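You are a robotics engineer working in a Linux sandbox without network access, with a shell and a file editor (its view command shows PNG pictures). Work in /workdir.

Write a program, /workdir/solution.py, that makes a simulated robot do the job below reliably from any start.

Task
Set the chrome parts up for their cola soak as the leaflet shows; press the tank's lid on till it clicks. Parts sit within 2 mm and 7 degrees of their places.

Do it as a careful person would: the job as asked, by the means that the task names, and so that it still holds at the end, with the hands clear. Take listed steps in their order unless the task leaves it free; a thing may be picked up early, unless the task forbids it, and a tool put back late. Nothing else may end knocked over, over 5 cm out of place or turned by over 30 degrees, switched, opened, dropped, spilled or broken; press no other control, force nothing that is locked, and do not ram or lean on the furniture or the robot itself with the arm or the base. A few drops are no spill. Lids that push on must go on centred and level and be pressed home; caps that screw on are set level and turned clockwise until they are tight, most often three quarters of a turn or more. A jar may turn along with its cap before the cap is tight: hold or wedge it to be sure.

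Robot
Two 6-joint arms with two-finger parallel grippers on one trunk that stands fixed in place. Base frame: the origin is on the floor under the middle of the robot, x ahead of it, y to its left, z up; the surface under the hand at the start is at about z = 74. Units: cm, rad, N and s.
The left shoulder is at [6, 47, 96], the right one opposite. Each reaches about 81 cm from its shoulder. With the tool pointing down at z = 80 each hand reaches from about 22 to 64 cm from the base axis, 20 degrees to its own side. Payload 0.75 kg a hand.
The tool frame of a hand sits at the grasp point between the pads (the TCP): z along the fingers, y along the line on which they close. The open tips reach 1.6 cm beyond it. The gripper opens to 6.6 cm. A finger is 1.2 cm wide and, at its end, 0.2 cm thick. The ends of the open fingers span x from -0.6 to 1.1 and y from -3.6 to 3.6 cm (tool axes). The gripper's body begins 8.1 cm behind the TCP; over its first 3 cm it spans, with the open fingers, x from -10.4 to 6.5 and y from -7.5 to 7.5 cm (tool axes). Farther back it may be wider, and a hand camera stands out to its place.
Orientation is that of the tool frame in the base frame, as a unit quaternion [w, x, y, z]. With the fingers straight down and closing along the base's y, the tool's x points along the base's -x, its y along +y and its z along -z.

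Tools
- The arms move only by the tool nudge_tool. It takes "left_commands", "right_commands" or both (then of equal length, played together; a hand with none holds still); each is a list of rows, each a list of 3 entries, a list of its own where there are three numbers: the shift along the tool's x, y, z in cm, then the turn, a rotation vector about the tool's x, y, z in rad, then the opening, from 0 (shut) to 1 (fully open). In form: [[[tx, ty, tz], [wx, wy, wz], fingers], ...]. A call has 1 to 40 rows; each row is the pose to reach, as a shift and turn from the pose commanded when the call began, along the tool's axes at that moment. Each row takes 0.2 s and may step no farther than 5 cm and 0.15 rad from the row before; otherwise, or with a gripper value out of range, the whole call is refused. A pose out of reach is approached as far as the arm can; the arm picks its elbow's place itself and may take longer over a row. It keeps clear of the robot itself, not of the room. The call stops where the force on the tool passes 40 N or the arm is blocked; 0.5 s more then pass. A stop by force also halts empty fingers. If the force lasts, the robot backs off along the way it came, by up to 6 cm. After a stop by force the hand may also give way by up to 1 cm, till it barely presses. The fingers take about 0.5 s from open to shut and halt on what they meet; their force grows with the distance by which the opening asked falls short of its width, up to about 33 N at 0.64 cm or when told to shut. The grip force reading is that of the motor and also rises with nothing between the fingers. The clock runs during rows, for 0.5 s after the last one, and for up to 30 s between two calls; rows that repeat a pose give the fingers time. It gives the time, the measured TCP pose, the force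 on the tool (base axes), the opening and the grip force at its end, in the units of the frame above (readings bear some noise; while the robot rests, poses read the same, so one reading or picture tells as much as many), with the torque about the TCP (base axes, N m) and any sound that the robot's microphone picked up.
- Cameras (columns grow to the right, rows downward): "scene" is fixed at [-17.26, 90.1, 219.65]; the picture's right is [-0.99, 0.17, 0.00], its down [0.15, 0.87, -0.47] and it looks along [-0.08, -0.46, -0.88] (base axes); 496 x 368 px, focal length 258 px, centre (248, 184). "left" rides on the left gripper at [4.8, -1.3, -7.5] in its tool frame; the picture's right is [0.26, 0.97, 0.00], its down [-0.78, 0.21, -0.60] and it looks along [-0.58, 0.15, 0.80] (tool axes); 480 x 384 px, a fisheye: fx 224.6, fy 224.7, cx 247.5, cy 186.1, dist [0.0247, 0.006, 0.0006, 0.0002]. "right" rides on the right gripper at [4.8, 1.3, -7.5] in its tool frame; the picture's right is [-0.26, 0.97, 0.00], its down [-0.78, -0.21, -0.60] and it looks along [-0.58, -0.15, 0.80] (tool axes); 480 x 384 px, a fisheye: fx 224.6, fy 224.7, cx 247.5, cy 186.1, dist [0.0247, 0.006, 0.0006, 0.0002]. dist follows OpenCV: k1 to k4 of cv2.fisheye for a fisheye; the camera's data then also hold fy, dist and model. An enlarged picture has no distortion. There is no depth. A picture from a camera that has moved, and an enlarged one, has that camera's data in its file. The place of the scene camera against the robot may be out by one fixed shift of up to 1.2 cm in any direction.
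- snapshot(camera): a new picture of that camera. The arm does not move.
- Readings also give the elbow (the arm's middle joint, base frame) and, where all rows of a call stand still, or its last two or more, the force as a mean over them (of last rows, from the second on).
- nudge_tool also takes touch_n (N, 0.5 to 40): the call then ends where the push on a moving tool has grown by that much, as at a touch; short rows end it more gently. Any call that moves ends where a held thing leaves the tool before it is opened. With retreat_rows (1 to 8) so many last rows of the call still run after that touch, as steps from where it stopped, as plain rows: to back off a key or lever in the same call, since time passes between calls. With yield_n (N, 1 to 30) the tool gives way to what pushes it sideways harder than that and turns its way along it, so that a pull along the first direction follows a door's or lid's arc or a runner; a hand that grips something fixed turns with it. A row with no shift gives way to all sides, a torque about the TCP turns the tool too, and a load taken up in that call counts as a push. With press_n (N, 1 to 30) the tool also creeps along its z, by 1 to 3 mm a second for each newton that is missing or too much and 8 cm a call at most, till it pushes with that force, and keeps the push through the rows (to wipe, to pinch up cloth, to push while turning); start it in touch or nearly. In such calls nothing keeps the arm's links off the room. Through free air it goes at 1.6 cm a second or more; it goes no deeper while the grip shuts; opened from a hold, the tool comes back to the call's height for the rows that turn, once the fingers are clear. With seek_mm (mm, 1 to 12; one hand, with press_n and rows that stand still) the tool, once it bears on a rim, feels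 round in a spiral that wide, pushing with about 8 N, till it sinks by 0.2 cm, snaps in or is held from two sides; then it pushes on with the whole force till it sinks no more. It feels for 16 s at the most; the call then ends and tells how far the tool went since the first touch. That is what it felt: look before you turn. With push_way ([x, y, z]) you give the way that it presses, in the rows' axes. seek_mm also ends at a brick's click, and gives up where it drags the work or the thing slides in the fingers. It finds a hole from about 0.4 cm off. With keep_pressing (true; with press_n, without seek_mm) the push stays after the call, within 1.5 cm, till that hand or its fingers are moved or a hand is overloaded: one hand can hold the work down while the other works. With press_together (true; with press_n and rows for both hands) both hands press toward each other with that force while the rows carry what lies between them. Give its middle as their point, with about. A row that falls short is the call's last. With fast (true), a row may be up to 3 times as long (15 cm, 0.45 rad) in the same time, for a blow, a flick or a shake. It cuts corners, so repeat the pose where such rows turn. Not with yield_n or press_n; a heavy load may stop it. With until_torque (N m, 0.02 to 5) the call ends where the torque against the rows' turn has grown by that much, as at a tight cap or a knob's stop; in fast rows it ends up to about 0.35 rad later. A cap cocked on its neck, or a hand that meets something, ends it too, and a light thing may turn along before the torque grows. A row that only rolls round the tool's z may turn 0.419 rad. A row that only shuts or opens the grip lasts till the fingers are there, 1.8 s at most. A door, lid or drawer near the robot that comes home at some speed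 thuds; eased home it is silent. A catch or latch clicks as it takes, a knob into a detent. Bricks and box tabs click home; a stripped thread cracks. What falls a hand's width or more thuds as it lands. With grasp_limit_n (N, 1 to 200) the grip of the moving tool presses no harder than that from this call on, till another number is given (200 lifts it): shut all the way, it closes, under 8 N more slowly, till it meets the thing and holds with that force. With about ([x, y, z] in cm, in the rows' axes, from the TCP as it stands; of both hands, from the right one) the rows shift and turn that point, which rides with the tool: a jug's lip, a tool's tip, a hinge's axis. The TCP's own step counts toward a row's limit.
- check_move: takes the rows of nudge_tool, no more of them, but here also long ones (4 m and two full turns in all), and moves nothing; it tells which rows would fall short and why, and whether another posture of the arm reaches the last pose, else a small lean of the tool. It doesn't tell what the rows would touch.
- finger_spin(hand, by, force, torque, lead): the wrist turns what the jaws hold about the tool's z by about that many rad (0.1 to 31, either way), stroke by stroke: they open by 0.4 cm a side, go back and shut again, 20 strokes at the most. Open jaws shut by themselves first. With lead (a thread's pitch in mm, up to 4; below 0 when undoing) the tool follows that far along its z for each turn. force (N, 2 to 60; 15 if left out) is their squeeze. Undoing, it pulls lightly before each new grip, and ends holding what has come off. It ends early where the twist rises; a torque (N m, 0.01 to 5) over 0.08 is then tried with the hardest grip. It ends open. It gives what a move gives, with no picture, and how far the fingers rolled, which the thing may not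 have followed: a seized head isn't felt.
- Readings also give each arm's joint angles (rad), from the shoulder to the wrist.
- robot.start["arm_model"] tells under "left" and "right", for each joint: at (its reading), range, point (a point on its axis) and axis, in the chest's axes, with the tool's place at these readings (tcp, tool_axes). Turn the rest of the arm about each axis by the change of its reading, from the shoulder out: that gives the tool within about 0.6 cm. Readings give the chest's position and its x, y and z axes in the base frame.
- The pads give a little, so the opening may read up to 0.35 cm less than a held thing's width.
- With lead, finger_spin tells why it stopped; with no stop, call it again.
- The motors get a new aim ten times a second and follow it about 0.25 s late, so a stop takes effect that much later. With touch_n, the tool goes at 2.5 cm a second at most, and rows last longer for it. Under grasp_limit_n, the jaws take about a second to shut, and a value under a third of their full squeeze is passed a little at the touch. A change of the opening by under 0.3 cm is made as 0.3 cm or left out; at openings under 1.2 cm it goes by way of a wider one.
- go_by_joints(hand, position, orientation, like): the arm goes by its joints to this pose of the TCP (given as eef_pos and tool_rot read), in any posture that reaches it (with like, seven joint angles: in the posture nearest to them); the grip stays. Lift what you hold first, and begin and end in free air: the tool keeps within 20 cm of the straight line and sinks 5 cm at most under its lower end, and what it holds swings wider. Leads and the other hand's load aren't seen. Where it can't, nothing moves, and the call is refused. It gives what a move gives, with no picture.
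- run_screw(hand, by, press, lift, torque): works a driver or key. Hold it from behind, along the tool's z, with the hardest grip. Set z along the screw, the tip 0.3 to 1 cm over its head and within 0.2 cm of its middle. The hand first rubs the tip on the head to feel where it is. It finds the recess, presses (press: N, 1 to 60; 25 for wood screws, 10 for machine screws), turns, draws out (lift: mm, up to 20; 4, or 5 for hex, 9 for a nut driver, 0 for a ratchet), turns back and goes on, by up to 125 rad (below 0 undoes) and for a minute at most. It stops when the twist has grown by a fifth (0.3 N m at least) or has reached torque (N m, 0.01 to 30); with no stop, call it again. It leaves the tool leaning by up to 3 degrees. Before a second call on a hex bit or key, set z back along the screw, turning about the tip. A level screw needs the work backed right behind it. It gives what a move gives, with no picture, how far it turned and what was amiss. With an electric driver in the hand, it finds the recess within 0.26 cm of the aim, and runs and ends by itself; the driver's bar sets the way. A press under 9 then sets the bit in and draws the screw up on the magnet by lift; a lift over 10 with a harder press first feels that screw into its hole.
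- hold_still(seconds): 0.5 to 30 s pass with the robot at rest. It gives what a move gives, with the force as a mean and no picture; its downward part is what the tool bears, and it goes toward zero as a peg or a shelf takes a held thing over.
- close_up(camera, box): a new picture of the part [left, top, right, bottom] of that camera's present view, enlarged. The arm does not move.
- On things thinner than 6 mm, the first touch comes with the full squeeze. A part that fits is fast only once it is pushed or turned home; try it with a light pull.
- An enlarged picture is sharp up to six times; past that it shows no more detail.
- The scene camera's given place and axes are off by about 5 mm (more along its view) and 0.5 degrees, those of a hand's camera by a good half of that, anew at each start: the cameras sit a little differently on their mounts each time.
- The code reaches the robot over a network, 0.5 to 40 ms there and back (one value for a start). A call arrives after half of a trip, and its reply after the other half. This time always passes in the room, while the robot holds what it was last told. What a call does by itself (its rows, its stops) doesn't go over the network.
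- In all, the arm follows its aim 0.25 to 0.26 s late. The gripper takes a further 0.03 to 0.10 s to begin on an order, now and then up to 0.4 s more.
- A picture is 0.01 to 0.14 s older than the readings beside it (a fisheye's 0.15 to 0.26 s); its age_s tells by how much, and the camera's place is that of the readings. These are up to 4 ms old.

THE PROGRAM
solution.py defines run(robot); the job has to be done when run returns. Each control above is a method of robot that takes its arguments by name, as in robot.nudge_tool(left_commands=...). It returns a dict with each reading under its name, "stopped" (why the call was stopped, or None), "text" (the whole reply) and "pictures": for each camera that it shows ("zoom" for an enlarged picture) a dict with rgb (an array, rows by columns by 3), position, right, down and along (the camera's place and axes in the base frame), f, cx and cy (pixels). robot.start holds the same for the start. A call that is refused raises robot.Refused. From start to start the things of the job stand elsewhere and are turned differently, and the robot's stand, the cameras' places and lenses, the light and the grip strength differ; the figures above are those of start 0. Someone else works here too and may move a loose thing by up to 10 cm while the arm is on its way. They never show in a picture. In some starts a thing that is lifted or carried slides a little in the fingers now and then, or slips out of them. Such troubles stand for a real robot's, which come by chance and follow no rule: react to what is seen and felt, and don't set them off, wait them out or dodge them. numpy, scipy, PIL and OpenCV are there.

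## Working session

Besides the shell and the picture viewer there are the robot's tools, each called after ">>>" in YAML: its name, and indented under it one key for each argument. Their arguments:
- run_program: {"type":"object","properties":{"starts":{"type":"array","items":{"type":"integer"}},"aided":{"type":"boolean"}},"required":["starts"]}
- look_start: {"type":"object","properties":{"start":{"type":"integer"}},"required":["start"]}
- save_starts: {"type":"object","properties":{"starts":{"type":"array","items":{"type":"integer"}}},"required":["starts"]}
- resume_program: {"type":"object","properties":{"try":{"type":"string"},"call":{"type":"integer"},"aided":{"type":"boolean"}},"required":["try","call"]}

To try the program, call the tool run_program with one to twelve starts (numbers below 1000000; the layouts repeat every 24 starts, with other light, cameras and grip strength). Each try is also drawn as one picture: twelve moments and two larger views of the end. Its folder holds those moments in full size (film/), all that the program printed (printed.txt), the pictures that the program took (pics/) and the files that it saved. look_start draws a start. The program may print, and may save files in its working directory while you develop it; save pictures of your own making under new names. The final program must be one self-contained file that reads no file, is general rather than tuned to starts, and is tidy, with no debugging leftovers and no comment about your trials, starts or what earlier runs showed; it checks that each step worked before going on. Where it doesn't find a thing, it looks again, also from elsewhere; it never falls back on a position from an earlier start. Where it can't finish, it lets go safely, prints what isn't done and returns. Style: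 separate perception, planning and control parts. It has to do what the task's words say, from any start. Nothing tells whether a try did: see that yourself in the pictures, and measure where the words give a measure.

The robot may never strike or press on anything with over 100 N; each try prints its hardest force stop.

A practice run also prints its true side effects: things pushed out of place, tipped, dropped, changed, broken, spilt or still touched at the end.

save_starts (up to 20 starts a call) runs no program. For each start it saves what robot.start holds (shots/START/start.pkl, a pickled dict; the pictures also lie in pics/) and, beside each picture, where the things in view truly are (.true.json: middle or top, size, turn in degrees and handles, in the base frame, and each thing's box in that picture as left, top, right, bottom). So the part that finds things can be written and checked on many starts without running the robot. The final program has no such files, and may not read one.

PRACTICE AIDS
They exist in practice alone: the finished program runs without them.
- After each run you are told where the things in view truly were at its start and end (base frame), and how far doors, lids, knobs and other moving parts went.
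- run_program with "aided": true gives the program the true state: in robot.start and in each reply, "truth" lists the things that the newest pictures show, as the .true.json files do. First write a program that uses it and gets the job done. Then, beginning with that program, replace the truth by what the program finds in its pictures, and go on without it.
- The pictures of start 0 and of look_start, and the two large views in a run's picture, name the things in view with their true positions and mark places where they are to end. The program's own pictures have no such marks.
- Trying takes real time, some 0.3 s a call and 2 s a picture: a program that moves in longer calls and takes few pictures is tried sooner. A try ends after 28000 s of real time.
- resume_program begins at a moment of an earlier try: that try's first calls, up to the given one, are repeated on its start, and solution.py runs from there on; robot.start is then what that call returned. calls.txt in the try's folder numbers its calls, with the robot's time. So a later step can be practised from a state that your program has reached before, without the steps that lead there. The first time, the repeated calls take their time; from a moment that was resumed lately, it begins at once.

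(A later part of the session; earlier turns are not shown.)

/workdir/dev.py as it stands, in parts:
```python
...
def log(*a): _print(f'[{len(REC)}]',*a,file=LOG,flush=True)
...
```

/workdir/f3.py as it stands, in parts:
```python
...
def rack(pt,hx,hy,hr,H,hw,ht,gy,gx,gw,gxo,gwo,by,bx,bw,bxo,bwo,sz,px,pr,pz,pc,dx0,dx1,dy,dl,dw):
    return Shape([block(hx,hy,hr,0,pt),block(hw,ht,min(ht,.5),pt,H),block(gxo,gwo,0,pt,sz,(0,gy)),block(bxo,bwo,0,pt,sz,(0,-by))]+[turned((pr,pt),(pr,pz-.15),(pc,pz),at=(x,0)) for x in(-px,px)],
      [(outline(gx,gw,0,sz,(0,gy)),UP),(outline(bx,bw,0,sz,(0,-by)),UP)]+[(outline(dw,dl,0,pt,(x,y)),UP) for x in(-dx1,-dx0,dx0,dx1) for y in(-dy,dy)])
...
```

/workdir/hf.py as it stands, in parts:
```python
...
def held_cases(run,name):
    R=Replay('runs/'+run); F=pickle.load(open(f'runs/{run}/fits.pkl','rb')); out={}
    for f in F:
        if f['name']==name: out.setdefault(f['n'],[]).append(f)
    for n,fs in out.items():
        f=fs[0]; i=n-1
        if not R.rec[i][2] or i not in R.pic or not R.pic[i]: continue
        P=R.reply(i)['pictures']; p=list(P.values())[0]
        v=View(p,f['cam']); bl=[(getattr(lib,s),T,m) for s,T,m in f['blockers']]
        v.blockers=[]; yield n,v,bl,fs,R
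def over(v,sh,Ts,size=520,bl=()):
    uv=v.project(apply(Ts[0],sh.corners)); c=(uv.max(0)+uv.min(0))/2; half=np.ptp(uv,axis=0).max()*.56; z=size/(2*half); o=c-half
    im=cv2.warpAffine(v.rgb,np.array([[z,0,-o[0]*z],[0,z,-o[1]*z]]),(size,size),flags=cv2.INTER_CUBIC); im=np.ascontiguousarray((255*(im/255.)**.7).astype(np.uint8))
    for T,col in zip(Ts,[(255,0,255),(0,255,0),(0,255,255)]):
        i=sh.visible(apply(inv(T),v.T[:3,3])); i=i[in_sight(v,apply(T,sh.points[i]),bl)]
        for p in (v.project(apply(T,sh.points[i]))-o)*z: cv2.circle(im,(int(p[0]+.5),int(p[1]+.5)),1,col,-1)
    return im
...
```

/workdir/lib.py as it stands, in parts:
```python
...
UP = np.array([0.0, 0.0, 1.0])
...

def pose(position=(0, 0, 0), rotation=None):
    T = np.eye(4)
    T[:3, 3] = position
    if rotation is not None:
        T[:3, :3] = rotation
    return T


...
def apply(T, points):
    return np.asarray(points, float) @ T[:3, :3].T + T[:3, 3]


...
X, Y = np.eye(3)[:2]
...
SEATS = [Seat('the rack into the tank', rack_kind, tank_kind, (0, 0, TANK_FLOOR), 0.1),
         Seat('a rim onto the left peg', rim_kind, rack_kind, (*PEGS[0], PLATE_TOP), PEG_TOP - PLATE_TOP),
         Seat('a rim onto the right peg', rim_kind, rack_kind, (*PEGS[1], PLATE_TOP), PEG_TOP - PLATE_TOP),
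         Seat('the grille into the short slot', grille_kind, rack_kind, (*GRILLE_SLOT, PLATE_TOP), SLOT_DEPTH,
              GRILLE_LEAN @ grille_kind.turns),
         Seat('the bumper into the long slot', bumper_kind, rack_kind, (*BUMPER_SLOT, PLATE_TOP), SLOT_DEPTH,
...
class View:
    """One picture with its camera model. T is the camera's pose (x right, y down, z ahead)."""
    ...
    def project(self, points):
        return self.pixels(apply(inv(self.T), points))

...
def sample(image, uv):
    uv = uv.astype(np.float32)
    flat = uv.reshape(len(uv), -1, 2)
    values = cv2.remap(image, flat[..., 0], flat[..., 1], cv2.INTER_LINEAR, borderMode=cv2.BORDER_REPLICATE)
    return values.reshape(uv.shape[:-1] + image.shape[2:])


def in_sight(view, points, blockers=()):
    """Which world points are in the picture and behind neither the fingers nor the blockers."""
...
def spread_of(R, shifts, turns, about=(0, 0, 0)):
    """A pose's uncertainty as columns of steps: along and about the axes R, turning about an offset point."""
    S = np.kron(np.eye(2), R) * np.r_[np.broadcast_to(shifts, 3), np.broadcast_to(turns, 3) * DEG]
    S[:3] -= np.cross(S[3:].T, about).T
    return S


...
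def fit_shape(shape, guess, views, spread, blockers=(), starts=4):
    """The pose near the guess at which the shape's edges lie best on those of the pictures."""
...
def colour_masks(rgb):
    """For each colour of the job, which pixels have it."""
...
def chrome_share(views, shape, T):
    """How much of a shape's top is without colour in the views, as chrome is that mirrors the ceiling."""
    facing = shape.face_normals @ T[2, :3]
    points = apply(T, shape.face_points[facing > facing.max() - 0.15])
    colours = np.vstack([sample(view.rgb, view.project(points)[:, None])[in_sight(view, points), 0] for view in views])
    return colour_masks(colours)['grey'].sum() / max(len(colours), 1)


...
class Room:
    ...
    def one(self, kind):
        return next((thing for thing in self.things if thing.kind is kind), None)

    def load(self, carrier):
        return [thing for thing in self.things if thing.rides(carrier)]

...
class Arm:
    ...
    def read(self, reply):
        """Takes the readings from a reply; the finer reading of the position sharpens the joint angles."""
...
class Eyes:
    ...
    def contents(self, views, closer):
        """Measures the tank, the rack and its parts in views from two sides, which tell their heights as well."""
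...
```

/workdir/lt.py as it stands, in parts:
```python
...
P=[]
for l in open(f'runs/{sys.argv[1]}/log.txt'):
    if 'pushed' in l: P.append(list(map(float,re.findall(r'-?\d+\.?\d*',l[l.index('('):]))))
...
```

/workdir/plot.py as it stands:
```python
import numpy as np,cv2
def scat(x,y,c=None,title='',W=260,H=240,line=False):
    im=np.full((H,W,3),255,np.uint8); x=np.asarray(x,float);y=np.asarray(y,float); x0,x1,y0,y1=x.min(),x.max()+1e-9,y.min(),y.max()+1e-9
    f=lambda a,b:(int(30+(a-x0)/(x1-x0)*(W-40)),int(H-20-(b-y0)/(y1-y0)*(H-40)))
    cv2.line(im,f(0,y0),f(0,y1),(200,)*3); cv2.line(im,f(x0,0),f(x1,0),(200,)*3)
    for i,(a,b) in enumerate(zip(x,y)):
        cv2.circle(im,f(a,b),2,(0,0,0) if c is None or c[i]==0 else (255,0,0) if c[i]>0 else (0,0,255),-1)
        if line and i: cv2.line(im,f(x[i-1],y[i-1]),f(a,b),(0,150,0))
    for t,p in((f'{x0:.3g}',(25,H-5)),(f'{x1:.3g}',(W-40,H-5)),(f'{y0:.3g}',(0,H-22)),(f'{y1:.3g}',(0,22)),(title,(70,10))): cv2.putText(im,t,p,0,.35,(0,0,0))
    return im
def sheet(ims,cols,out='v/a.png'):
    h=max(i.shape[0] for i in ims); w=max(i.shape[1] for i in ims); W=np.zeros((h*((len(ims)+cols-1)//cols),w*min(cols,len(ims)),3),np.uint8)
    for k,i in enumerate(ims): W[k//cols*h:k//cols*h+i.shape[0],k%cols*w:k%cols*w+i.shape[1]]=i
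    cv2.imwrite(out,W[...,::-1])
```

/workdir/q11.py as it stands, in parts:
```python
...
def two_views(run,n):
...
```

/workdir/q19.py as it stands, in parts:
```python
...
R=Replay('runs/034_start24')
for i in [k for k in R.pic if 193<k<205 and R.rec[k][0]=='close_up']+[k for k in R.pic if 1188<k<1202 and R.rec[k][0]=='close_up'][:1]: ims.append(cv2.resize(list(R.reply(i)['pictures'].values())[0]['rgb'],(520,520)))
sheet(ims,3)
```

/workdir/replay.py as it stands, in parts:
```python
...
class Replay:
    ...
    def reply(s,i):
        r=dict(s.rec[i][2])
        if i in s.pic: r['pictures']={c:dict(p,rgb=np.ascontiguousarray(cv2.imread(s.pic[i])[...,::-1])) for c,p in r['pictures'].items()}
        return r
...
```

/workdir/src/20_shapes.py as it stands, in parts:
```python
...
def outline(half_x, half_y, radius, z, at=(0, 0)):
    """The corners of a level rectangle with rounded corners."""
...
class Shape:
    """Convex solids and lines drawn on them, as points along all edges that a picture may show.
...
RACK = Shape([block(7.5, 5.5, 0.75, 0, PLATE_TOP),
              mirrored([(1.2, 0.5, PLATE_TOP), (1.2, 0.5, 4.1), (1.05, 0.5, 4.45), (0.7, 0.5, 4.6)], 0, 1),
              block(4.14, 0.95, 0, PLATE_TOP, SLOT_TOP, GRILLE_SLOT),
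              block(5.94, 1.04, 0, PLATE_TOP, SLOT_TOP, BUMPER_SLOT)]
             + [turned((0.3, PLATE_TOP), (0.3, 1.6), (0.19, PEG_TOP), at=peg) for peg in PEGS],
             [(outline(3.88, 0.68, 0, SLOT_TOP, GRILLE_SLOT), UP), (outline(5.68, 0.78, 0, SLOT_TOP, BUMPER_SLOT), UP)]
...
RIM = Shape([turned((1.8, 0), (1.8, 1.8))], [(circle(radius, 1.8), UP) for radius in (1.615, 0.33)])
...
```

View /workdir/v/a.png

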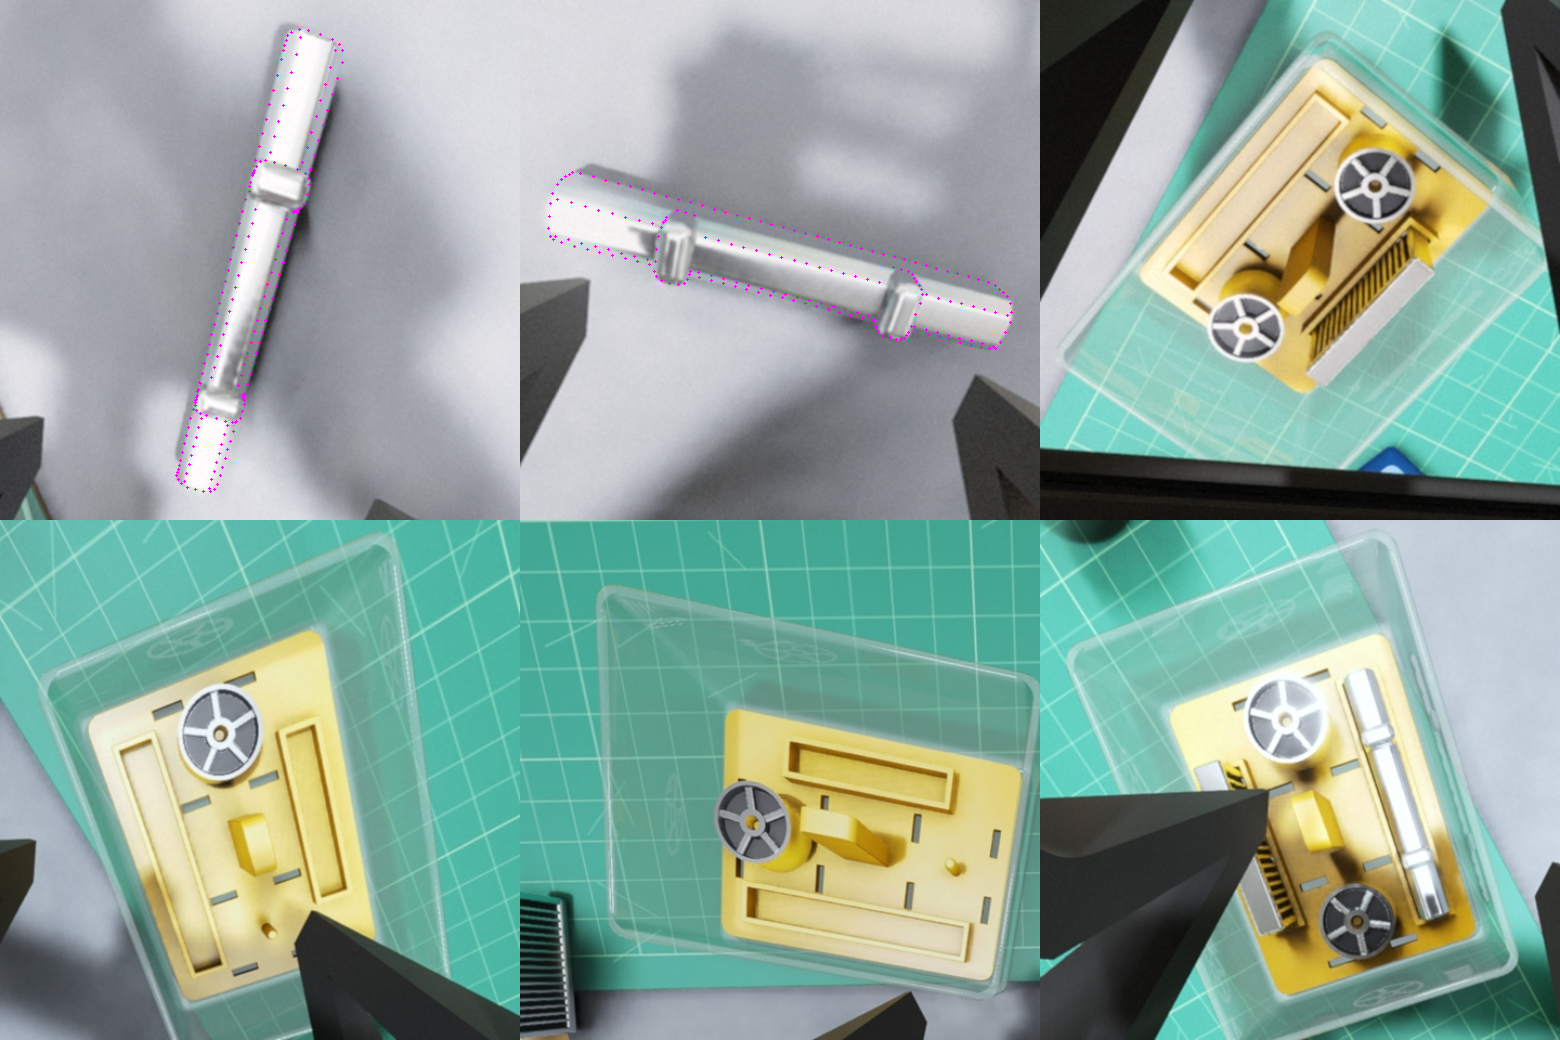

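```bash
cd /workdir && cat > q20.py <<'EOF'
import glob,re,numpy as np,collections
Q=collections.defaultdict(list); bad=[]
for d in sorted(glob.glob('runs/03[0-9]*')+glob.glob('runs/026*')):
    L=open(d+'/log.txt').read().split('\n'); G={}
    for l in L:
        m=re.match(r'\[(\d+)\] fit (.*) q([\d.]+)',l)
        if m: G[int(m[1]),m[2]]=max(G.get((int(m[1]),m[2]),0),float(m[3]))
    for (n,k),q in G.items():
        Q[k].append(q)
        if q<0.25 and d!='runs/034_start33': bad.append((d[5:],n,k,q))
for k,v in Q.items(): print(k,len(v),np.percentile(v,[0,2,10,50]).round(2))
print(bad)
EOF
python3 q20.py; cat > q21.py <<'EOF'
# colours on top of each seat in the check_load views
from hf import *
import json
out=[]
for d in sorted(glob.glob('runs/03[024]*')):
    R=Replay(d); F=pickle.load(open(d+'/fits.pkl','rb')); L=open(d+'/log.txt').read()
    ins=[(int(a),b) for a,b in re.findall(r'\[(\d+)\] release \w+ (\w+) rack',L)]; done=set()
    for f in F:
        n=f['n']
        if f['name']!='rack' or not any(g['n']==n and g['name']=='tank' for g in F) or n in done: continue
        done.add(n); i=next((k for k in sorted(R.pic) if k<n and np.allclose(R.rec[k][2]['pictures'][list(R.rec[k][2]['pictures'])[0]]['position'],f['cam'][:3,3],atol=3) and k>n-14 and (R.rec[k][0]=='close_up')==f['zoom']),None)
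        if i is None or any(g['n']==n and g['name']=='tank' and len(g['blockers'])>99 for g in F): continue
        v=View(list(R.reply(i)['pictures'].values())[0],f['cam']); v.blockers=[(getattr(lib,s),T,m) for s,T,m in f['blockers'] if s in('FINGER','WRIST')]
        if fit_shape(RACK,f['T'],[v],spread_of(np.eye(3),.03,.2),starts=1).quality<0.3: continue
        have=[b for a,b in ins if a<n]
        for s in SEATS[1:5]:
            T=f['T']@s.local; sh=s.kind.shape; facing=sh.face_normals@T[2,:3]; p=apply(T,sh.face_points[facing>facing.max()-.15]); c=sample(v.rgb,v.project(p)[:,None])[in_sight(v,p),0]
            k=s.kind.name; there=(None if have.count('rim')==1 else have.count('rim')>=2) if k=='rim' else k in have
            if len(c)>8: out.append(dict(run=d[5:],n=n,kind=k,there=there,c=c,img=cv2.resize(v.rgb,(60,60),interpolation=cv2.INTER_NEAREST)))
pickle.dump(out,open('v/cols.pkl','wb')); print(len(out))
EOF
python3 q21.py
```

```text
rim 405 [0.01 0.32 0.52 0.67]
grille 262 [0.25 0.29 0.32 0.52]
bumper 543 [0.01 0.23 0.31 0.42]
grille held 128 [0.46 0.5  0.57 0.72]
bumper held 294 [0.31 0.35 0.39 0.47]
tank 456 [0.18 0.31 0.52 0.61]
rack 953 [0.03 0.14 0.26 0.55]
rack held 162 [0.4  0.5  0.54 0.61]
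rim held 225 [0.44 0.5  0.63 0.73]
lid 145 [0.24 0.49 0.54 0.63]
lid held 161 [0.38 0.44 0.47 0.58]
funnel 54 [0.61 0.64 0.7  0.79]
funnel held 73 [0.59 0.61 0.65 0.77]
[('026_start22', 473, 'rack', 0.24), ('026_start22', 480, 'rack', 0.22), ('026_start22', 501, 'rack', 0.22), ('026_start22', 507, 'rack', 0.19), ('026_start22', 527, 'rack', 0.17), ('026_start22', 533, 'rack', 0.2), ('026_start22', 553, 'rack', 0.2), ('030_start11', 184, 'rack', 0.1), ('030_start11', 630, 'rack', 0.24), ('030_start11', 654, 'rack', 0.2), ('030_start11', 659, 'rack', 0.21), ('030_start11', 676, 'rack', 0.2), ('030_start11', 682, 'rack', 0.24), ('030_start11', 699, 'rack', 0.03), ('030_start11', 783, 'tank', 0.18), ('030_start13', 880, 'bumper', 0.24), ('030_start14', 557, 'rack', 0.24), ('030_start14', 579, 'rack', 0.19), ('030_start14', 586, 'rack', 0.23), ('030_start14', 602, 'rack', 0.21), ('030_start15', 592, 'rack', 0.16), ('030_start15', 608, 'rack', 0.21), ('030_start16', 652, 'rack', 0.22), ('031_start14', 557, 'rack', 0.24), ('031_start14', 565, 'rack', 0.23), ('031_start14', 580, 'rack', 0.16), ('031_start14', 603, 'rack', 0.13), ('031_start14', 628, 'rack', 0.13), ('031_start14', 634, 'rack', 0.22), ('031_start14', 650, 'rack', 0.16), ('031_start14', 657, 'rack', 0.22), ('031_start14', 675, 'rack', 0.13), ('031_start14', 700, 'rack', 0.12), ('031_start14', 834, 'rack', 0.21), ('031_start14', 840, 'rack', 0.23), ('031_start14', 857, 'rack', 0.16), ('031_start14', 862, 'rack', 0.21), ('031_start14', 884, 'rack', 0.14), ('031_start14', 889, 'rack', 0.23), ('031_start14', 905, 'rack', 0.15), ('031_start14', 910, 'rack', 0.23), ('031_start14', 926, 'rack', 0.17), ('031_start14', 955, 'rack', 0.24), ('031_start14', 972, 'rack', 0.13), ('031_start14', 994, 'rack', 0.14), ('031_start14',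 1000, 'rack', 0.24), ('031_start14', 1016, 'rack', 0.15), ('031_start14', 1022, 'rack', 0.24), ('031_start14', 1041, 'rack', 0.24), ('031_start14', 1060, 'rack', 0.12), ('031_start14', 1172, 'rack', 0.21), ('031_start14', 1177, 'rack', 0.23), ('031_start14', 1194, 'rack', 0.12), ('031_start14', 1283, 'rack', 0.2), ('031_start14', 1289, 'rack', 0.23), ('031_start14', 1306, 'rack', 0.13), ('031_start14', 1311, 'rack', 0.2), ('031_start14', 1329, 'rack', 0.14), ('031_start14', 1336, 'rack', 0.23), ('031_start14', 1354, 'rack', 0.14), ('031_start14', 1359, 'rack', 0.22), ('031_start14', 1376, 'rack', 0.14), ('031_start14', 1397, 'rack', 0.14), ('031_start14', 1402, 'rack', 0.23), ('031_start14', 1420, 'rack', 0.14), ('031_start14', 1444, 'rack', 0.13), ('031_start14', 1449, 'rack', 0.24), ('031_start14', 1466, 'rack', 0.14), ('031_start14', 1472, 'rack', 0.24), ('031_start14', 1489, 'rack', 0.14), ('031_start14', 1496, 'rack', 0.22), ('031_start14', 1512, 'rack', 0.13), ('031_start14', 1517, 'rack', 0.23), ('031_start14', 1537, 'rack', 0.13), ('031_start14', 1542, 'rack', 0.1), ('031_start14', 1692, 'rack', 0.16), ('031_start14', 1835, 'rack', 0.15), ('031_start14', 1978, 'rack', 0.17), ('031_start14', 2121, 'rack', 0.15), ('031_start14', 2264, 'rack', 0.16), ('031_start14', 2407, 'rack', 0.16), ('031_start14', 2550, 'rack', 0.16), ('031_start14', 2693, 'rack', 0.16), ('032_start18', 640, 'lid', 0.24), ('032_start23', 290, 'rim', 0.01), ('034_start24', 1278, 'bumper', 0.24), ('034_start24', 1476, 'bumper', 0.23), ('034_start29', 263, 'rim', 0.07), ('034_start30', 404, 'bumper', 0.01), ('034_start31', 371, 'bumper', 0.21)]
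713
```

```bash
cd /workdir && cat > q22.py <<'EOF'
import pickle,numpy as np,collections
from lib import *
D=pickle.load(open('v/cols.pkl','rb')); S=collections.defaultdict(list)
for d in D:
    if d['there'] is None or d['run']=='034_start24' and d['kind']=='rim' and d['n']<930: continue
    c=np.log(d['c'].astype(float)+4); y=(c[:,0]+c[:,1])/2-c[:,2]; im=d['img'].reshape(-1,3); m=colour_masks(im); L=np.log(im+4.); Y=(L[:,0]+L[:,1])/2-L[:,2]
    S[d['kind'],d['there']].append((np.median(y),np.percentile(y,25),np.percentile(y,75),np.median(Y[m['green']]),np.median(Y[m['yellow']]) if m['yellow'].any() else 0,colour_masks(d['c'])['grey'].mean(),d['run'],d['n']))
np.set_printoptions(precision=2,suppress=True)
for k,v in S.items():
    a=np.array([x[:6] for x in v]); print(k,len(v))
    for nm,x in (('med',a[:,0]),('p25',a[:,1]),('p75',a[:,2]),('med-mat',a[:,0]-a[:,3]),('mat',a[:,3]),('share',a[:,5])): print('   ',nm,np.percentile(x,[0,3,10,50,90,97,100]))
    v.sort(key=lambda x:x[0]*(-1 if k[1] else 1)); print('   ',[(x[6],x[7],round(x[0],2)) for x in v[:5]])
EOF
python3 q22.py
```

```text
('rim', False) 48
    med [0.17 0.18 0.25 0.61 1.6  1.83 2.12]
    p25 [0.14 0.16 0.22 0.54 1.45 1.7  1.98]
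    p75 [0.19 0.23 0.31 0.71 1.75 1.98 2.23]
    med-mat [0.2  0.27 0.38 0.68 1.69 1.96 2.12]
    mat [-0.2  -0.19 -0.17 -0.11 -0.    0.02  0.04]
    share [0.   0.   0.   0.   0.79 0.86 0.89]
    [('030_start16', 310, np.float64(0.17)), ('030_start13', 214, np.float64(0.17)), ('034_start33', 224, np.float64(0.19)), ('034_start33', 224, np.float64(0.2)), ('034_start25', 151, np.float64(0.22))]
('grille', False) 61
    med [0.21 0.37 0.44 0.94 1.22 1.33 1.34]
    p25 [0.11 0.16 0.34 0.73 1.19 1.23 1.29]
    p75 [0.43 0.58 0.68 1.18 1.64 2.1  2.57]
    med-mat [0.22 0.52 0.59 0.99 1.37 1.45 1.46]
    mat [-0.21 -0.2  -0.18 -0.11 -0.01  0.03  0.04]
    share [0.   0.   0.   0.   0.29 0.4  0.47]
    [('030_start14', 381, np.float64(0.21)), ('034_start30', 276, np.float64(0.35)), ('034_start25', 211, np.float64(0.38)), ('034_start33', 351, np.float64(0.38)), ('034_start33', 287, np.float64(0.41))]
('bumper', False) 122
    med [0.   0.05 0.11 0.37 1.02 1.59 1.84]
    p25 [0.   0.01 0.09 0.26 0.63 0.7  1.01]
    p75 [0.02 0.14 0.15 0.5  1.33 1.76 2.01]
    med-mat [0.13 0.21 0.28 0.43 1.18 1.66 1.83]
    mat [-0.21 -0.2  -0.18 -0.13 -0.01  0.04  0.04]
    share [0.   0.   0.   0.41 1.   1.   1.  ]
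    [('034_start33', 530, np.float64(0.0)), ('034_start25', 211, np.float64(0.0)), ('034_start33', 995, np.float64(0.03)), ('030_start16', 514, np.float64(0.04)), ('034_start33', 1381, np.float64(0.06))]
('rim', True) 270
    med [-0.11 -0.08 -0.06 -0.01  0.08  0.13  0.2 ]
    p25 [-0.13 -0.09 -0.08 -0.03  0.05  0.1   0.15]
    p75 [-0.06 -0.04 -0.03  0.    0.1   0.17  0.26]
    med-mat [0.01 0.06 0.07 0.11 0.14 0.16 0.21]
    mat [-0.21 -0.19 -0.18 -0.12 -0.01  0.04  0.04]
    share [0.81 0.91 0.94 0.98 1.   1.   1.  ]
    [('030_start14', 381, np.float64(0.2)), ('034_start30', 397, np.float64(0.16)), ('034_start30', 461, np.float64(0.16)), ('034_start30', 479, np.float64(0.15)), ('034_start30', 341, np.float64(0.15))]
('grille', True) 90
    med [-0.07 -0.04 -0.03  0.01  0.1   0.13  0.15]
    p25 [-0.08 -0.05 -0.04  0.    0.09  0.11  0.12]
    p75 [-0.07 -0.04 -0.03  0.01  0.14  0.17  0.21]
    med-mat [0.05 0.08 0.09 0.14 0.16 0.18 0.2 ]
    mat [-0.21 -0.19 -0.19 -0.12  0.01  0.04  0.04]
    share [0.88 1.   1.   1.   1.   1.   1.  ]
    [('034_start28', 501, np.float64(0.15)), ('034_start28', 668, np.float64(0.14)), ('034_start30', 479, np.float64(0.13)), ('034_start28', 622, np.float64(0.13)), ('034_start30', 461, np.float64(0.13))]
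('bumper', True) 66
    med [-0.05 -0.04 -0.03  0.    0.04  0.05  0.09]
    p25 [-0.06 -0.05 -0.03  0.    0.03  0.03  0.06]
    p75 [-0.03 -0.03 -0.02  0.    0.05  0.13  0.15]
    med-mat [0.   0.01 0.04 0.12 0.16 0.18 0.19]
    mat [-0.19 -0.19 -0.16 -0.11 -0.    0.01  0.04]
    share [0.96 1.   1.   1.   1.   1.   1.  ]
    [('034_start30', 534, np.float64(0.09)), ('030_start14', 495, np.float64(0.08)), ('034_start28', 622, np.float64(0.05)), ('030_start14', 538, np.float64(0.05)), ('034_start26', 437, np.float64(0.04))]
```

```bash
cd /workdir && cat > q23.py <<'EOF'
from hf import *
import collections
OV=Shape([np.vstack([outline(0.4 - inset, 0.69 - inset, 0.26 - inset, z, (x, 0)) for inset, z in ((0, 1.9), (0, 2.37), (0.08, 2.6), (0.22, 2.7))]) for x in (-2.69, 2.69)])
MARK={'bumper':OV,'grille':Shape([],[(outline(3.77,.56,0,2.95),UP)]),'rim':RIM}
S=collections.defaultdict(list)
for d in sorted(glob.glob('runs/03[024]*')):
    R=Replay(d); F=pickle.load(open(d+'/fits.pkl','rb')); L=open(d+'/log.txt').read()
    ins=[(int(a),b) for a,b in re.findall(r'\[(\d+)\] release \w+ (\w+) rack',L)]; done=set()
    for f in F:
        n=f['n']
        if f['name']!='rack' or not any(g['n']==n and g['name']=='tank' for g in F) or n in done: continue
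        done.add(n); i=next((k for k in sorted(R.pic) if k<n and np.allclose(R.rec[k][2]['pictures'][list(R.rec[k][2]['pictures'])[0]]['position'],f['cam'][:3,3],atol=3) and k>n-14 and (R.rec[k][0]=='close_up')==f['zoom']),None)
        if i is None: continue
        v=View(list(R.reply(i)['pictures'].values())[0],f['cam']); v.blockers=[(getattr(lib,s),T,m) for s,T,m in f['blockers'] if s in('FINGER','WRIST')]
        if fit_shape(RACK,f['T'],[v],spread_of(np.eye(3),.03,.2),starts=1).quality<0.3: continue
        have=[b for a,b in ins if a<n]
        for s in SEATS[1:5]:
            k=s.kind.name; there=(None if have.count('rim')==1 else have.count('rim')>=2) if k=='rim' else k in have
            if there is None or d.endswith('034_start24') and k=='rim' and n<930: continue
            try: q=[fit_shape(sh,f['T']@s.local,[v],spread_of(np.eye(3),(.12,.12,.15),1),[(RACK,f['T'],.1)],starts=2).quality for sh in (s.kind.shape,MARK[k])]
            except Trouble: continue
            S[k,there].append((*q,d[5:],n))
np.set_printoptions(precision=2,suppress=True)
for k,v in S.items():
    a=np.array([x[:2] for x in v]); print(k,len(v))
    for j in (0,1): print('   ',np.percentile(a[:,j],[0,3,10,50,90,97,100]))
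    v.sort(key=lambda x:x[1]*(1 if k[1] else -1)); print('   ',[(x[2],x[3],float(round(x[1],2))) for x in v[:4]])
EOF
python3 q23.py
```

```text
('rim', False) 48
    [0.02 0.02 0.02 0.03 0.05 0.06 0.06]
    [0.02 0.02 0.02 0.03 0.05 0.06 0.06]
    [('034_start27', 212, 0.06), ('032_start23', 218, 0.06), ('030_start14', 223, 0.06), ('032_start19', 182, 0.06)]
('grille', False) 74
    [0.27 0.28 0.3  0.36 0.47 0.49 0.52]
    [0.22 0.34 0.36 0.46 0.54 0.58 0.61]
    [('030_start14', 223, 0.61), ('034_start27', 333, 0.6), ('030_start11', 286, 0.59), ('030_start11', 412, 0.58)]
('bumper', False) 122
    [0.1  0.16 0.18 0.27 0.45 0.46 0.48]
    [0.   0.04 0.06 0.13 0.17 0.19 0.2 ]
    [('030_start14', 440, 0.2), ('032_start20', 279, 0.2), ('030_start13', 366, 0.19), ('032_start17', 211, 0.19)]
('rim', True) 272
    [0.08 0.29 0.48 0.67 0.8  0.85 0.88]
    [0.08 0.29 0.48 0.67 0.8  0.85 0.88]
    [('030_start10', 489, 0.08), ('034_start32', 452, 0.16), ('030_start14', 495, 0.21), ('030_start14', 538, 0.22)]
('grille', True) 114
    [0.2  0.3  0.32 0.44 0.52 0.53 0.6 ]
    [0.28 0.4  0.43 0.59 0.78 0.82 0.83]
    [('034_start25', 418, 0.28), ('034_start33', 530, 0.35), ('030_start16', 514, 0.39), ('034_start24', 1096, 0.4)]
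('bumper', True) 66
    [0.18 0.31 0.35 0.44 0.55 0.57 0.61]
    [0.15 0.18 0.2  0.26 0.38 0.41 0.44]
    [('030_start13', 946, 0.15), ('030_start16', 611, 0.17), ('030_start13', 774, 0.18), ('030_start15', 568, 0.18)]
```

```bash
cd /workdir && grep -e TROUBLE -e check_load runs/034_start24/log.txt | tail -22 | tr '\n' ' ' | cut -c1-900; echo; cat > q24.py <<'EOF'
from q11 import *
from plot import sheet
from hf import over
ims=[]
for n in (193,1188):
    job,views,closer=two_views('034_start24',n); room=job.room; rack=room.one(rack_kind)
    try: job.eyes.contents(views,closer)
    except Trouble as e: print(e)
    print(n,[(p.kind.name,[round(chrome_share([c],p.kind.shape,p.T),2) for c in closer]) for p in room.load(rack)])
for c in closer: ims.append(over(c,RACK,[rack.T],600))
sheet(ims,2)
EOF
python3 q24.py; for r in 28 29 30; do echo == $r; grep -B6 -A3 TROUBLE runs/034_start$r/log.txt | grep -v -e anchor -e CHECK -e STOCK | cut -c1-130; done
```

```text
[1211] TROUBLE Trouble('the grille is not on the rack') [1256] check_load [1267] check_load [1278] TROUBLE Trouble('the bumper is not on the rack') [1323] check_load [1334] check_load [1345] TROUBLE Trouble('the grille is not on the rack') [1387] check_load [1398] check_load [1409] TROUBLE Trouble('the rim is not on the rack') [1454] check_load [1465] check_load [1476] TROUBLE Trouble('the bumper is not on the rack') [1521] check_load [1532] check_load [1543] TROUBLE Trouble('the grille is not on the rack') [1588] check_load [1599] check_load [1610] TROUBLE Trouble('the rim is not on the rack') [1655] check_load [1666] check_load [1677] TROUBLE Trouble('the bumper is not on the rack') 

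the rim is not on the rack
193 [('rim', [np.float64(1.0), np.float64(0.7)])]
1188 [('rim', [np.float64(1.0), np.float64(0.96)]), ('grille', [np.float64(1.0), np.float64(1.0)]), ('rim', [np.float64(0.96), np.float64(0.91)]), ('bumper', [np.float64(1.0), np.float64(1.0)])]
== 28
[162] STATE 
[162] pick left rack 0.5 tilt 20
[167] fit rack q0.13 seen 205 (-1.6 -3.2 0.0 mm; 0.4 -0.0 0.1 deg)
[167] fit rack q0.27 seen 190 (17.0 -3.4 0.4 mm; 0.3 -0.2 -0.1 deg)
[167] TROUBLE Trouble('the rack is not quite where it was')
[167] take_stock
--
[218] fit rack q0.25 seen 199 (0.2 0.2 0.4 mm; 0.3 -0.2 -0.3 deg)
[218] fit rack q0.28 seen 199 (0.2 -4.5 0.1 mm; -0.0 -0.2 -0.3 deg)
[220] settle 0 0.09 (0.9 -0.0 0.8 mm; -0.2 -0.3 0.1 deg)
[222] settle 2 0.12 (0.7 -0.6 -1.7 mm; -0.2 0.4 -0.2 deg)
[223] settle 1 0.08 (0.0 0.1 0.9 mm; 0.0 0.7 -0.2 deg)
[225] TROUBLE Trouble('the fingers stand at 0.0 cm and do not hold the rack')
[230] take_stock
== 29
[194] fit rim q0.66 seen 28 (-0.1 -0.2 0.2 mm; -0.0 -0.0 0.0 deg)
[194] fit rim q0.66 seen 28 (-0.1 -0.2 0.2 mm; -0.0 -0.0 0.0 deg)
[196] settle 0 0.21 (1.5 -1.4 1.1 mm; -0.3 -0.0 0.0 deg)
[198] settle 2 0.06 (-0.1 -0.5 -0.5 mm; 0.2 0.6 0.0 deg)
[199] settle 1 0.12 (-1.0 0.4 -0.6 mm; 0.5 1.0 0.0 deg)
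[201] TROUBLE Trouble('the fingers stand at 0.0 cm and do not hold the rim')
[206] take_stock
== 30
[397] STATE ack(-0.01 -0.05 0.53 1/1) rim(-4.69 0.01 0.39 -15/1) rim(4.72 0.02 0.40 15/0) lle(0.02 3.65 0.40 180/1)
[397] pick left bumper 0.4 tilt 0
[404] fit bumper q0.01 seen 48 (0.4 -1.0 0.0 mm; 0.0 -0.0 -0.2 deg)
[404] fit bumper q0.01 seen 48 (0.9 -1.3 -0.0 mm; -0.0 -0.0 1.9 deg)
[404] TROUBLE Trouble('the bumper does not show where it should be')
[404] take_stock
```

View /workdir/v/a.png

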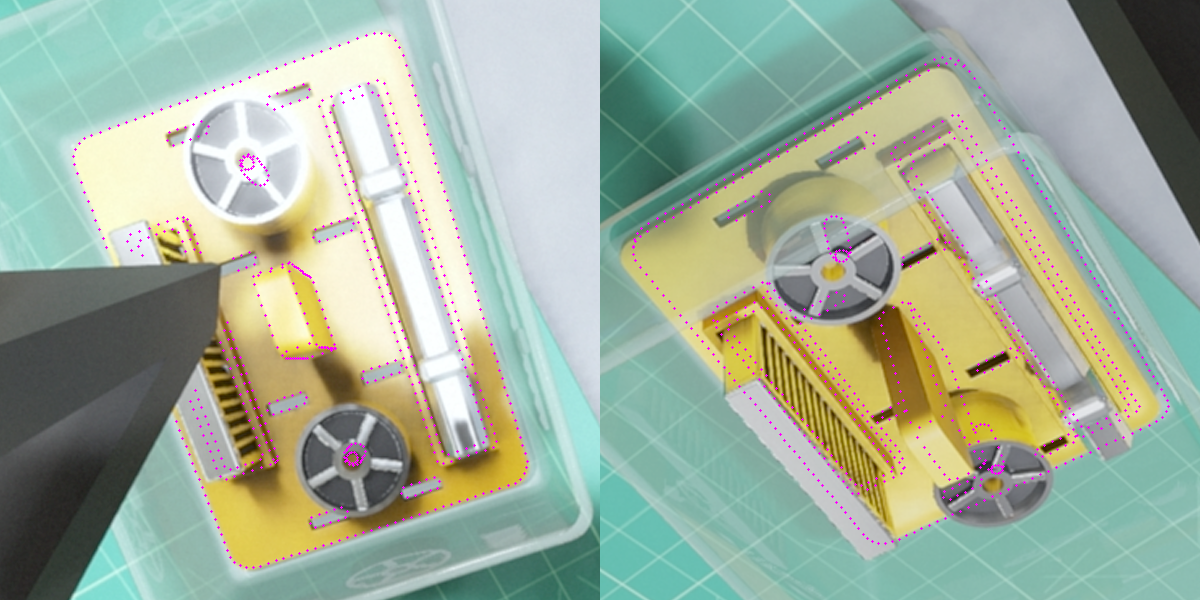

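```bash
cd /workdir && cat src/55_calibrate.py; sed -n 70,129p src/30_view.py; sed -n 60,143p src/50_kin.py; awk '{n=substr($1,2)+0} (n>=140&&n<=152)||(n>=193&&n<=205)||(n>=1188&&n<=1211)' runs/034_start24/log.txt | grep -e anchor -e 'fit rack' -e 'fit tank'| cut -c1-120
```

```text
GRID_NOISE = np.diag([0.02] * 3 + [0.0005] * 3) ** 2


class Shot:
    """A hand camera's picture with the joint readings and the opening at which it was taken."""

    def __init__(self, picture, q, gap):
        self.picture, self.q, self.gap = picture, q, gap

    def view(self, cal, camera=None):
        view = View(self.picture, cal.camera(self.q) if camera is None else camera)
        view.blockers = [(shape, T, 0.08) for shape, T in hand_parts(view.T @ inv(cal.mount), self.gap)[:2]]
        return view


def anchor(cal, shot, origin):
    """Corrects the calibration by the grid in a picture; tells whether the grid was found."""
    cal.advance(shot.q)
    spread = cal.camera_spread(shot.q)
    view = shot.view(cal)
    for rough in (False, True)[int(np.trace(spread[:3, :3]) > 0.5 ** 2):]:
        found = fit_grid(view, origin, rough)
        if found:
            noise = np.linalg.inv(4 * found[1]) + GRID_NOISE
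            miss = difference(found[0], view.T)
            if miss @ np.linalg.solve(spread + noise + 16 * GRID_NOISE, miss) < 60:
                cal.see_camera(shot.q, found[0], noise)
                return True
    return False


def calibrate_arm(kinematics, side, shots):
    """An arm's calibration against the grid, up to a shift by whole heavy lines, and each shot's camera pose."""
    nominal = inv(camera_mount(side))
    tips = fit_shape(OPEN_TIPS, nominal, [View(shot.picture, np.eye(4)) for shot in shots[:6]],
                     spread_of(np.eye(3), 0.25, 0.3, -nominal[:3, 3]))
    for first in range(len(shots)):
        cal = Calibration(kinematics, side)
        cal.see_mount(inv(tips.T), np.diag([0.05] * 3 + [0.3 * DEG] * 3) ** 2)
        cameras = {}
        for shot in (shots[first:] + shots[:first]) * 2:
            if shot not in cameras and anchor(cal, shot, (0, 0)):
                cameras[shot] = cal.camera(shot.q)
        if len(cameras) >= 0.6 * len(shots):
            return cal, cameras
    raise Trouble(f'the {side} camera does not make out the grid on the board')


def calibrate(arms, shots):
    """Calibrates both arms in one world frame; returns a crossing of heavy grid lines and the views."""
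    results = [calibrate_arm(arm.kin, arm.side, shots[arm]) for arm in arms]
    period = 5 * GRID_PITCH
    phase = np.mean([np.exp(-2j * np.pi * cal.x[12:14] / period) for cal, _ in results], 0)
    origin = np.angle(phase) * period / (2 * np.pi)
    views = []
    for arm, (cal, cameras) in zip(arms, results):
        shift = np.r_[wrap(cal.x[12:14] + origin, period) - cal.x[12:14], 0]
        cal.x[12:15] += shift
        arm.cal = cal
        views += [shot.view(cal, shifted(camera, shift)) for shot, camera in cameras.items()]
    return origin, views
    planes = unit(np.cross(rays, view.rays(uv + np.stack([-ny[keep], nx[keep]], 1))))
    steep = rays @ view.T[2, :3] < -0.4
    return rays[steep], planes[steep], -bend[keep][steep]


def fit_grid(view, origin, rough):
    """The camera's pose as the board's grid shows it, with its information matrix, or None.

    origin is a crossing of two heavy lines. With rough, view.T may be several degrees and cm out."""
    rays, planes, strength = grid_strokes(view)
    if len(rays) < 150:
        return None
    R, p = view.T[:3, :3], view.T[:3, 3] - [origin[0], origin[1], BOARD_Z]
    for scale in (0.15, 0.1, 0.08, 0.06, 0.05, 0.05) if rough else (0.05,):
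        normals = planes @ R.T
        along = (abs(normals[:, 1]) < abs(normals[:, 0])).astype(int)
        error = normals[np.arange(len(along)), along]
        if rough:
            J, w = np.cross(normals, np.eye(3)[along]), 1 / (1 + (error / scale) ** 2) ** 2
            R = rot_exp(-np.linalg.solve(J.T @ (J * w[:, None]) + 0.5 * np.eye(3), J.T @ (w * error))) @ R
    keep = abs(error) < 0.15
    if keep.sum() < 100:
        return None
    rays, axis, strength = rays[keep], 1 - along[keep], strength[keep]
    index = np.arange(len(rays))

    d = rays @ R.T
    slope, w = -d[index, axis] / d[:, 2], d[:, 2] ** 4
    heights = p[2] + np.arange(-1, 1.01, 0.025) * (2.5 if rough else 0.7)
    waves = np.stack([np.exp(2j * np.pi * (np.outer(heights, slope[axis == k]) + p[k]) / GRID_PITCH) @ w[axis == k]
                      for k in (0, 1)], 1)
    best = abs(waves).sum(1).argmax()
    p = np.r_[p[:2] - np.angle(waves[best]) * GRID_PITCH / (2 * np.pi), heights[best]]

    for scale in (4, 3, 2, 1.5, 1, 0.7, 0.5, 0.5):
        d = rays @ R.T
        reach = -p[2] / np.minimum(d[:, 2], -0.1)
        spot = (p + d * reach[:, None])[index, axis]
        G = np.eye(3)[axis]
        G[:, 2] = d[index, axis] * reach / p[2]
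        per_cm = view.f[0] / reach / np.linalg.norm(G, axis=1)
        J = np.hstack([G, np.cross(d * reach[:, None], G)]) * per_cm[:, None]
        error = wrap(spot, GRID_PITCH) * per_cm
        w = np.minimum(1, per_cm / 8) ** 2 / (1 + (error / scale) ** 2) ** 2
        info = J.T @ (J * w[:, None])
        step = -np.linalg.solve(info + np.diag([10, 10, 10, 2e4, 2e4, 2e4]), J.T @ (w * error))
        p, R = p + step[:3], rot_exp(step[3:]) @ R
    good = abs(error) < 1
    if good.mean() < 0.62 or min((good & (axis == k)).sum() for k in (0, 1)) < 50:
        return None

    for k in (0, 1) if rough else ():
        clear = good & (axis == k) & (per_cm > 5)
        line = np.round(spot[clear] / GRID_PITCH).astype(int) % 5
        weight = (strength / np.minimum(per_cm, 12))[clear]
        heavy = np.array([np.median(weight[line == n]) if (line == n).sum() > 10 else 0 for n in range(5)])
        if heavy.min() == 0 or heavy.max() < 1.2 * np.sort(heavy)[-2]:
            return None
        p[k] -= GRID_PITCH * ((heavy.argmax() + 2) % 5 - 2)
    return pose(p + [origin[0], origin[1], BOARD_Z], R), info
    _, lift, elbow, twist, bend, roll = np.moveaxis(q, -1, 0)
    allowed = (lift < 1.15) & (abs(elbow - 1.7) < 1.15) & (abs(twist) < 2.2) & (abs(bend - 1.2) < 0.9) & (abs(roll) < 2.9)
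    excess = [(1.02 - elbow) / 0.26, abs(twist) / 1.5, (0.8 - bend) / 0.5, (bend - 1.85) / 0.25, (abs(roll) - 2.6) / 0.3]
    return np.where(allowed, (np.maximum(excess, 0) ** 2).sum(0), np.inf)


def camera_mount(side):
    """The hand camera's nominal pose in the tool frame."""
    s = 1 if side == 'left' else -1
    axes = np.array([[0.26 * s, 0.97, 0], [-0.78, 0.21 * s, -0.60], [-0.58, 0.15 * s, 0.80]]).T
    return pose((4.8, -1.3 * s, -7.5), Rotation.from_matrix(axes).as_matrix())


class Calibration:
    """Kalman filter that turns an arm's joint readings into true poses in the world frame.

    State: lasting joint offsets, passing joint offsets, the shoulder's shift, the camera mount's error."""

    PASSING = np.array([0.4, 0.3, 0.4, 0.6, 0.5, 0.7]) * DEG

    def __init__(self, kinematics, side):
        self.kin = kinematics
        self.nominal_mount = camera_mount(side)
        self.x = np.zeros(21)
        self.P = np.diag(np.r_[np.array([1.5, 1.5, 2, 3, 3, 3.5]) * DEG, self.PASSING, 5.0, 5.0, 0.3,
                               [0.25] * 3, [0.3 * DEG] * 3] ** 2)
        self.last_q = None

    @property
    def offsets(self):
        return self.x[:6] + self.x[6:12]

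    @property
    def mount(self):
        return moved(self.nominal_mount, self.x[15:])

    def tool(self, q):
        return shifted(self.kin.forward(q + self.offsets), self.x[12:15])

    def camera(self, q):
        return self.tool(q) @ self.mount

    def joints(self, T):
        """The readings at which the tool truly stands at T."""
        return self.kin.inverse(shifted(T, -self.x[12:15])) - self.offsets

    def advance(self, q):
        """Lets the passing offsets fade with the way that the joints have gone."""
        if self.last_q is not None:
            keep = np.exp(-np.linalg.norm((q - self.last_q) * [2, 1, 1, 1, 1, 0.5]) / 1.5)
            fade = np.ones(21)
            fade[6:12] = keep
            self.x *= fade
            self.P *= np.outer(fade, fade)
            self.P[6:12, 6:12] += np.diag(self.PASSING ** 2) * (1 - keep ** 2 + 0.002)
        self.last_q = q

    def _sensitivity(self, q):
        J = self.kin.jacobian(q + self.offsets, self.camera(q)[:3, 3] - self.x[12:15])
        return np.hstack([J, J, np.eye(6)[:, :3], np.kron(np.eye(2), self.tool(q)[:3, :3])])

    def camera_spread(self, q):
        """Covariance of camera(q)."""
        H = self._sensitivity(q)
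        return H @ self.P @ H.T

    def _correct(self, H, error, noise):
        gain = self.P @ H.T @ np.linalg.inv(H @ self.P @ H.T + noise)
        self.x = self.x + gain @ error
        self.P = self.P - gain @ H @ self.P
        self.P = (self.P + self.P.T) / 2

    def see_camera(self, q, T, noise):
        """Takes in a measured pose of the camera."""
        x0, P0 = self.x, self.P
        for _ in range(3):
            H = self._sensitivity(q)
            error = difference(T, self.camera(q)) + H @ (self.x - x0)
            self.x, self.P = x0, P0
            self._correct(H, error, noise)

    def see_mount(self, mount, noise):
        """Takes in a measured pose of the camera in the tool frame."""
        self._correct(np.eye(21)[15:], difference(mount, self.mount), noise)
[145] anchor False (0.0 0.0 0.0 mm; 0.0 0.0 0.0 deg)
[151] anchor False (0.0 0.0 0.0 mm; 0.0 0.0 0.0 deg)
[152] fit tank q0.42 seen 181 (0.1 0.4 -0.4 mm; 0.2 0.5 0.3 deg)
[152] fit rack q0.35 seen 419 (0.6 1.1 0.6 mm; -0.7 -0.1 1.1 deg)
[198] anchor True (0.6 -0.4 0.1 mm; 0.1 0.1 -0.1 deg)
[204] anchor False (0.0 0.0 0.0 mm; 0.0 0.0 0.0 deg)
[205] fit tank q0.47 seen 192 (-0.3 -0.7 -0.0 mm; -0.2 0.4 -0.1 deg)
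[205] fit rack q0.31 seen 377 (0.2 0.8 0.7 mm; 0.4 -0.3 -0.0 deg)
[1192] anchor False (0.0 0.0 0.0 mm; 0.0 0.0 0.0 deg)
[1198] anchor False (0.0 0.0 0.0 mm; 0.0 0.0 0.0 deg)
[1199] fit tank q0.53 seen 179 (3.3 -0.4 -0.3 mm; 0.4 -0.3 0.1 deg)
[1199] fit rack q0.34 seen 240 (-3.1 0.2 -1.0 mm; 0.0 -0.2 -0.0 deg)
[1204] anchor True (0.3 0.1 0.1 mm; 0.1 0.1 -0.0 deg)
[1210] anchor False (0.0 0.0 0.0 mm; 0.0 0.0 0.0 deg)
[1211] fit tank q0.38 seen 365 (0.1 -0.1 0.0 mm; -0.0 -0.0 -0.0 deg)
[1211] fit rack q0.29 seen 529 (-0.0 0.0 0.5 mm; 0.4 0.3 0.2 deg)
```

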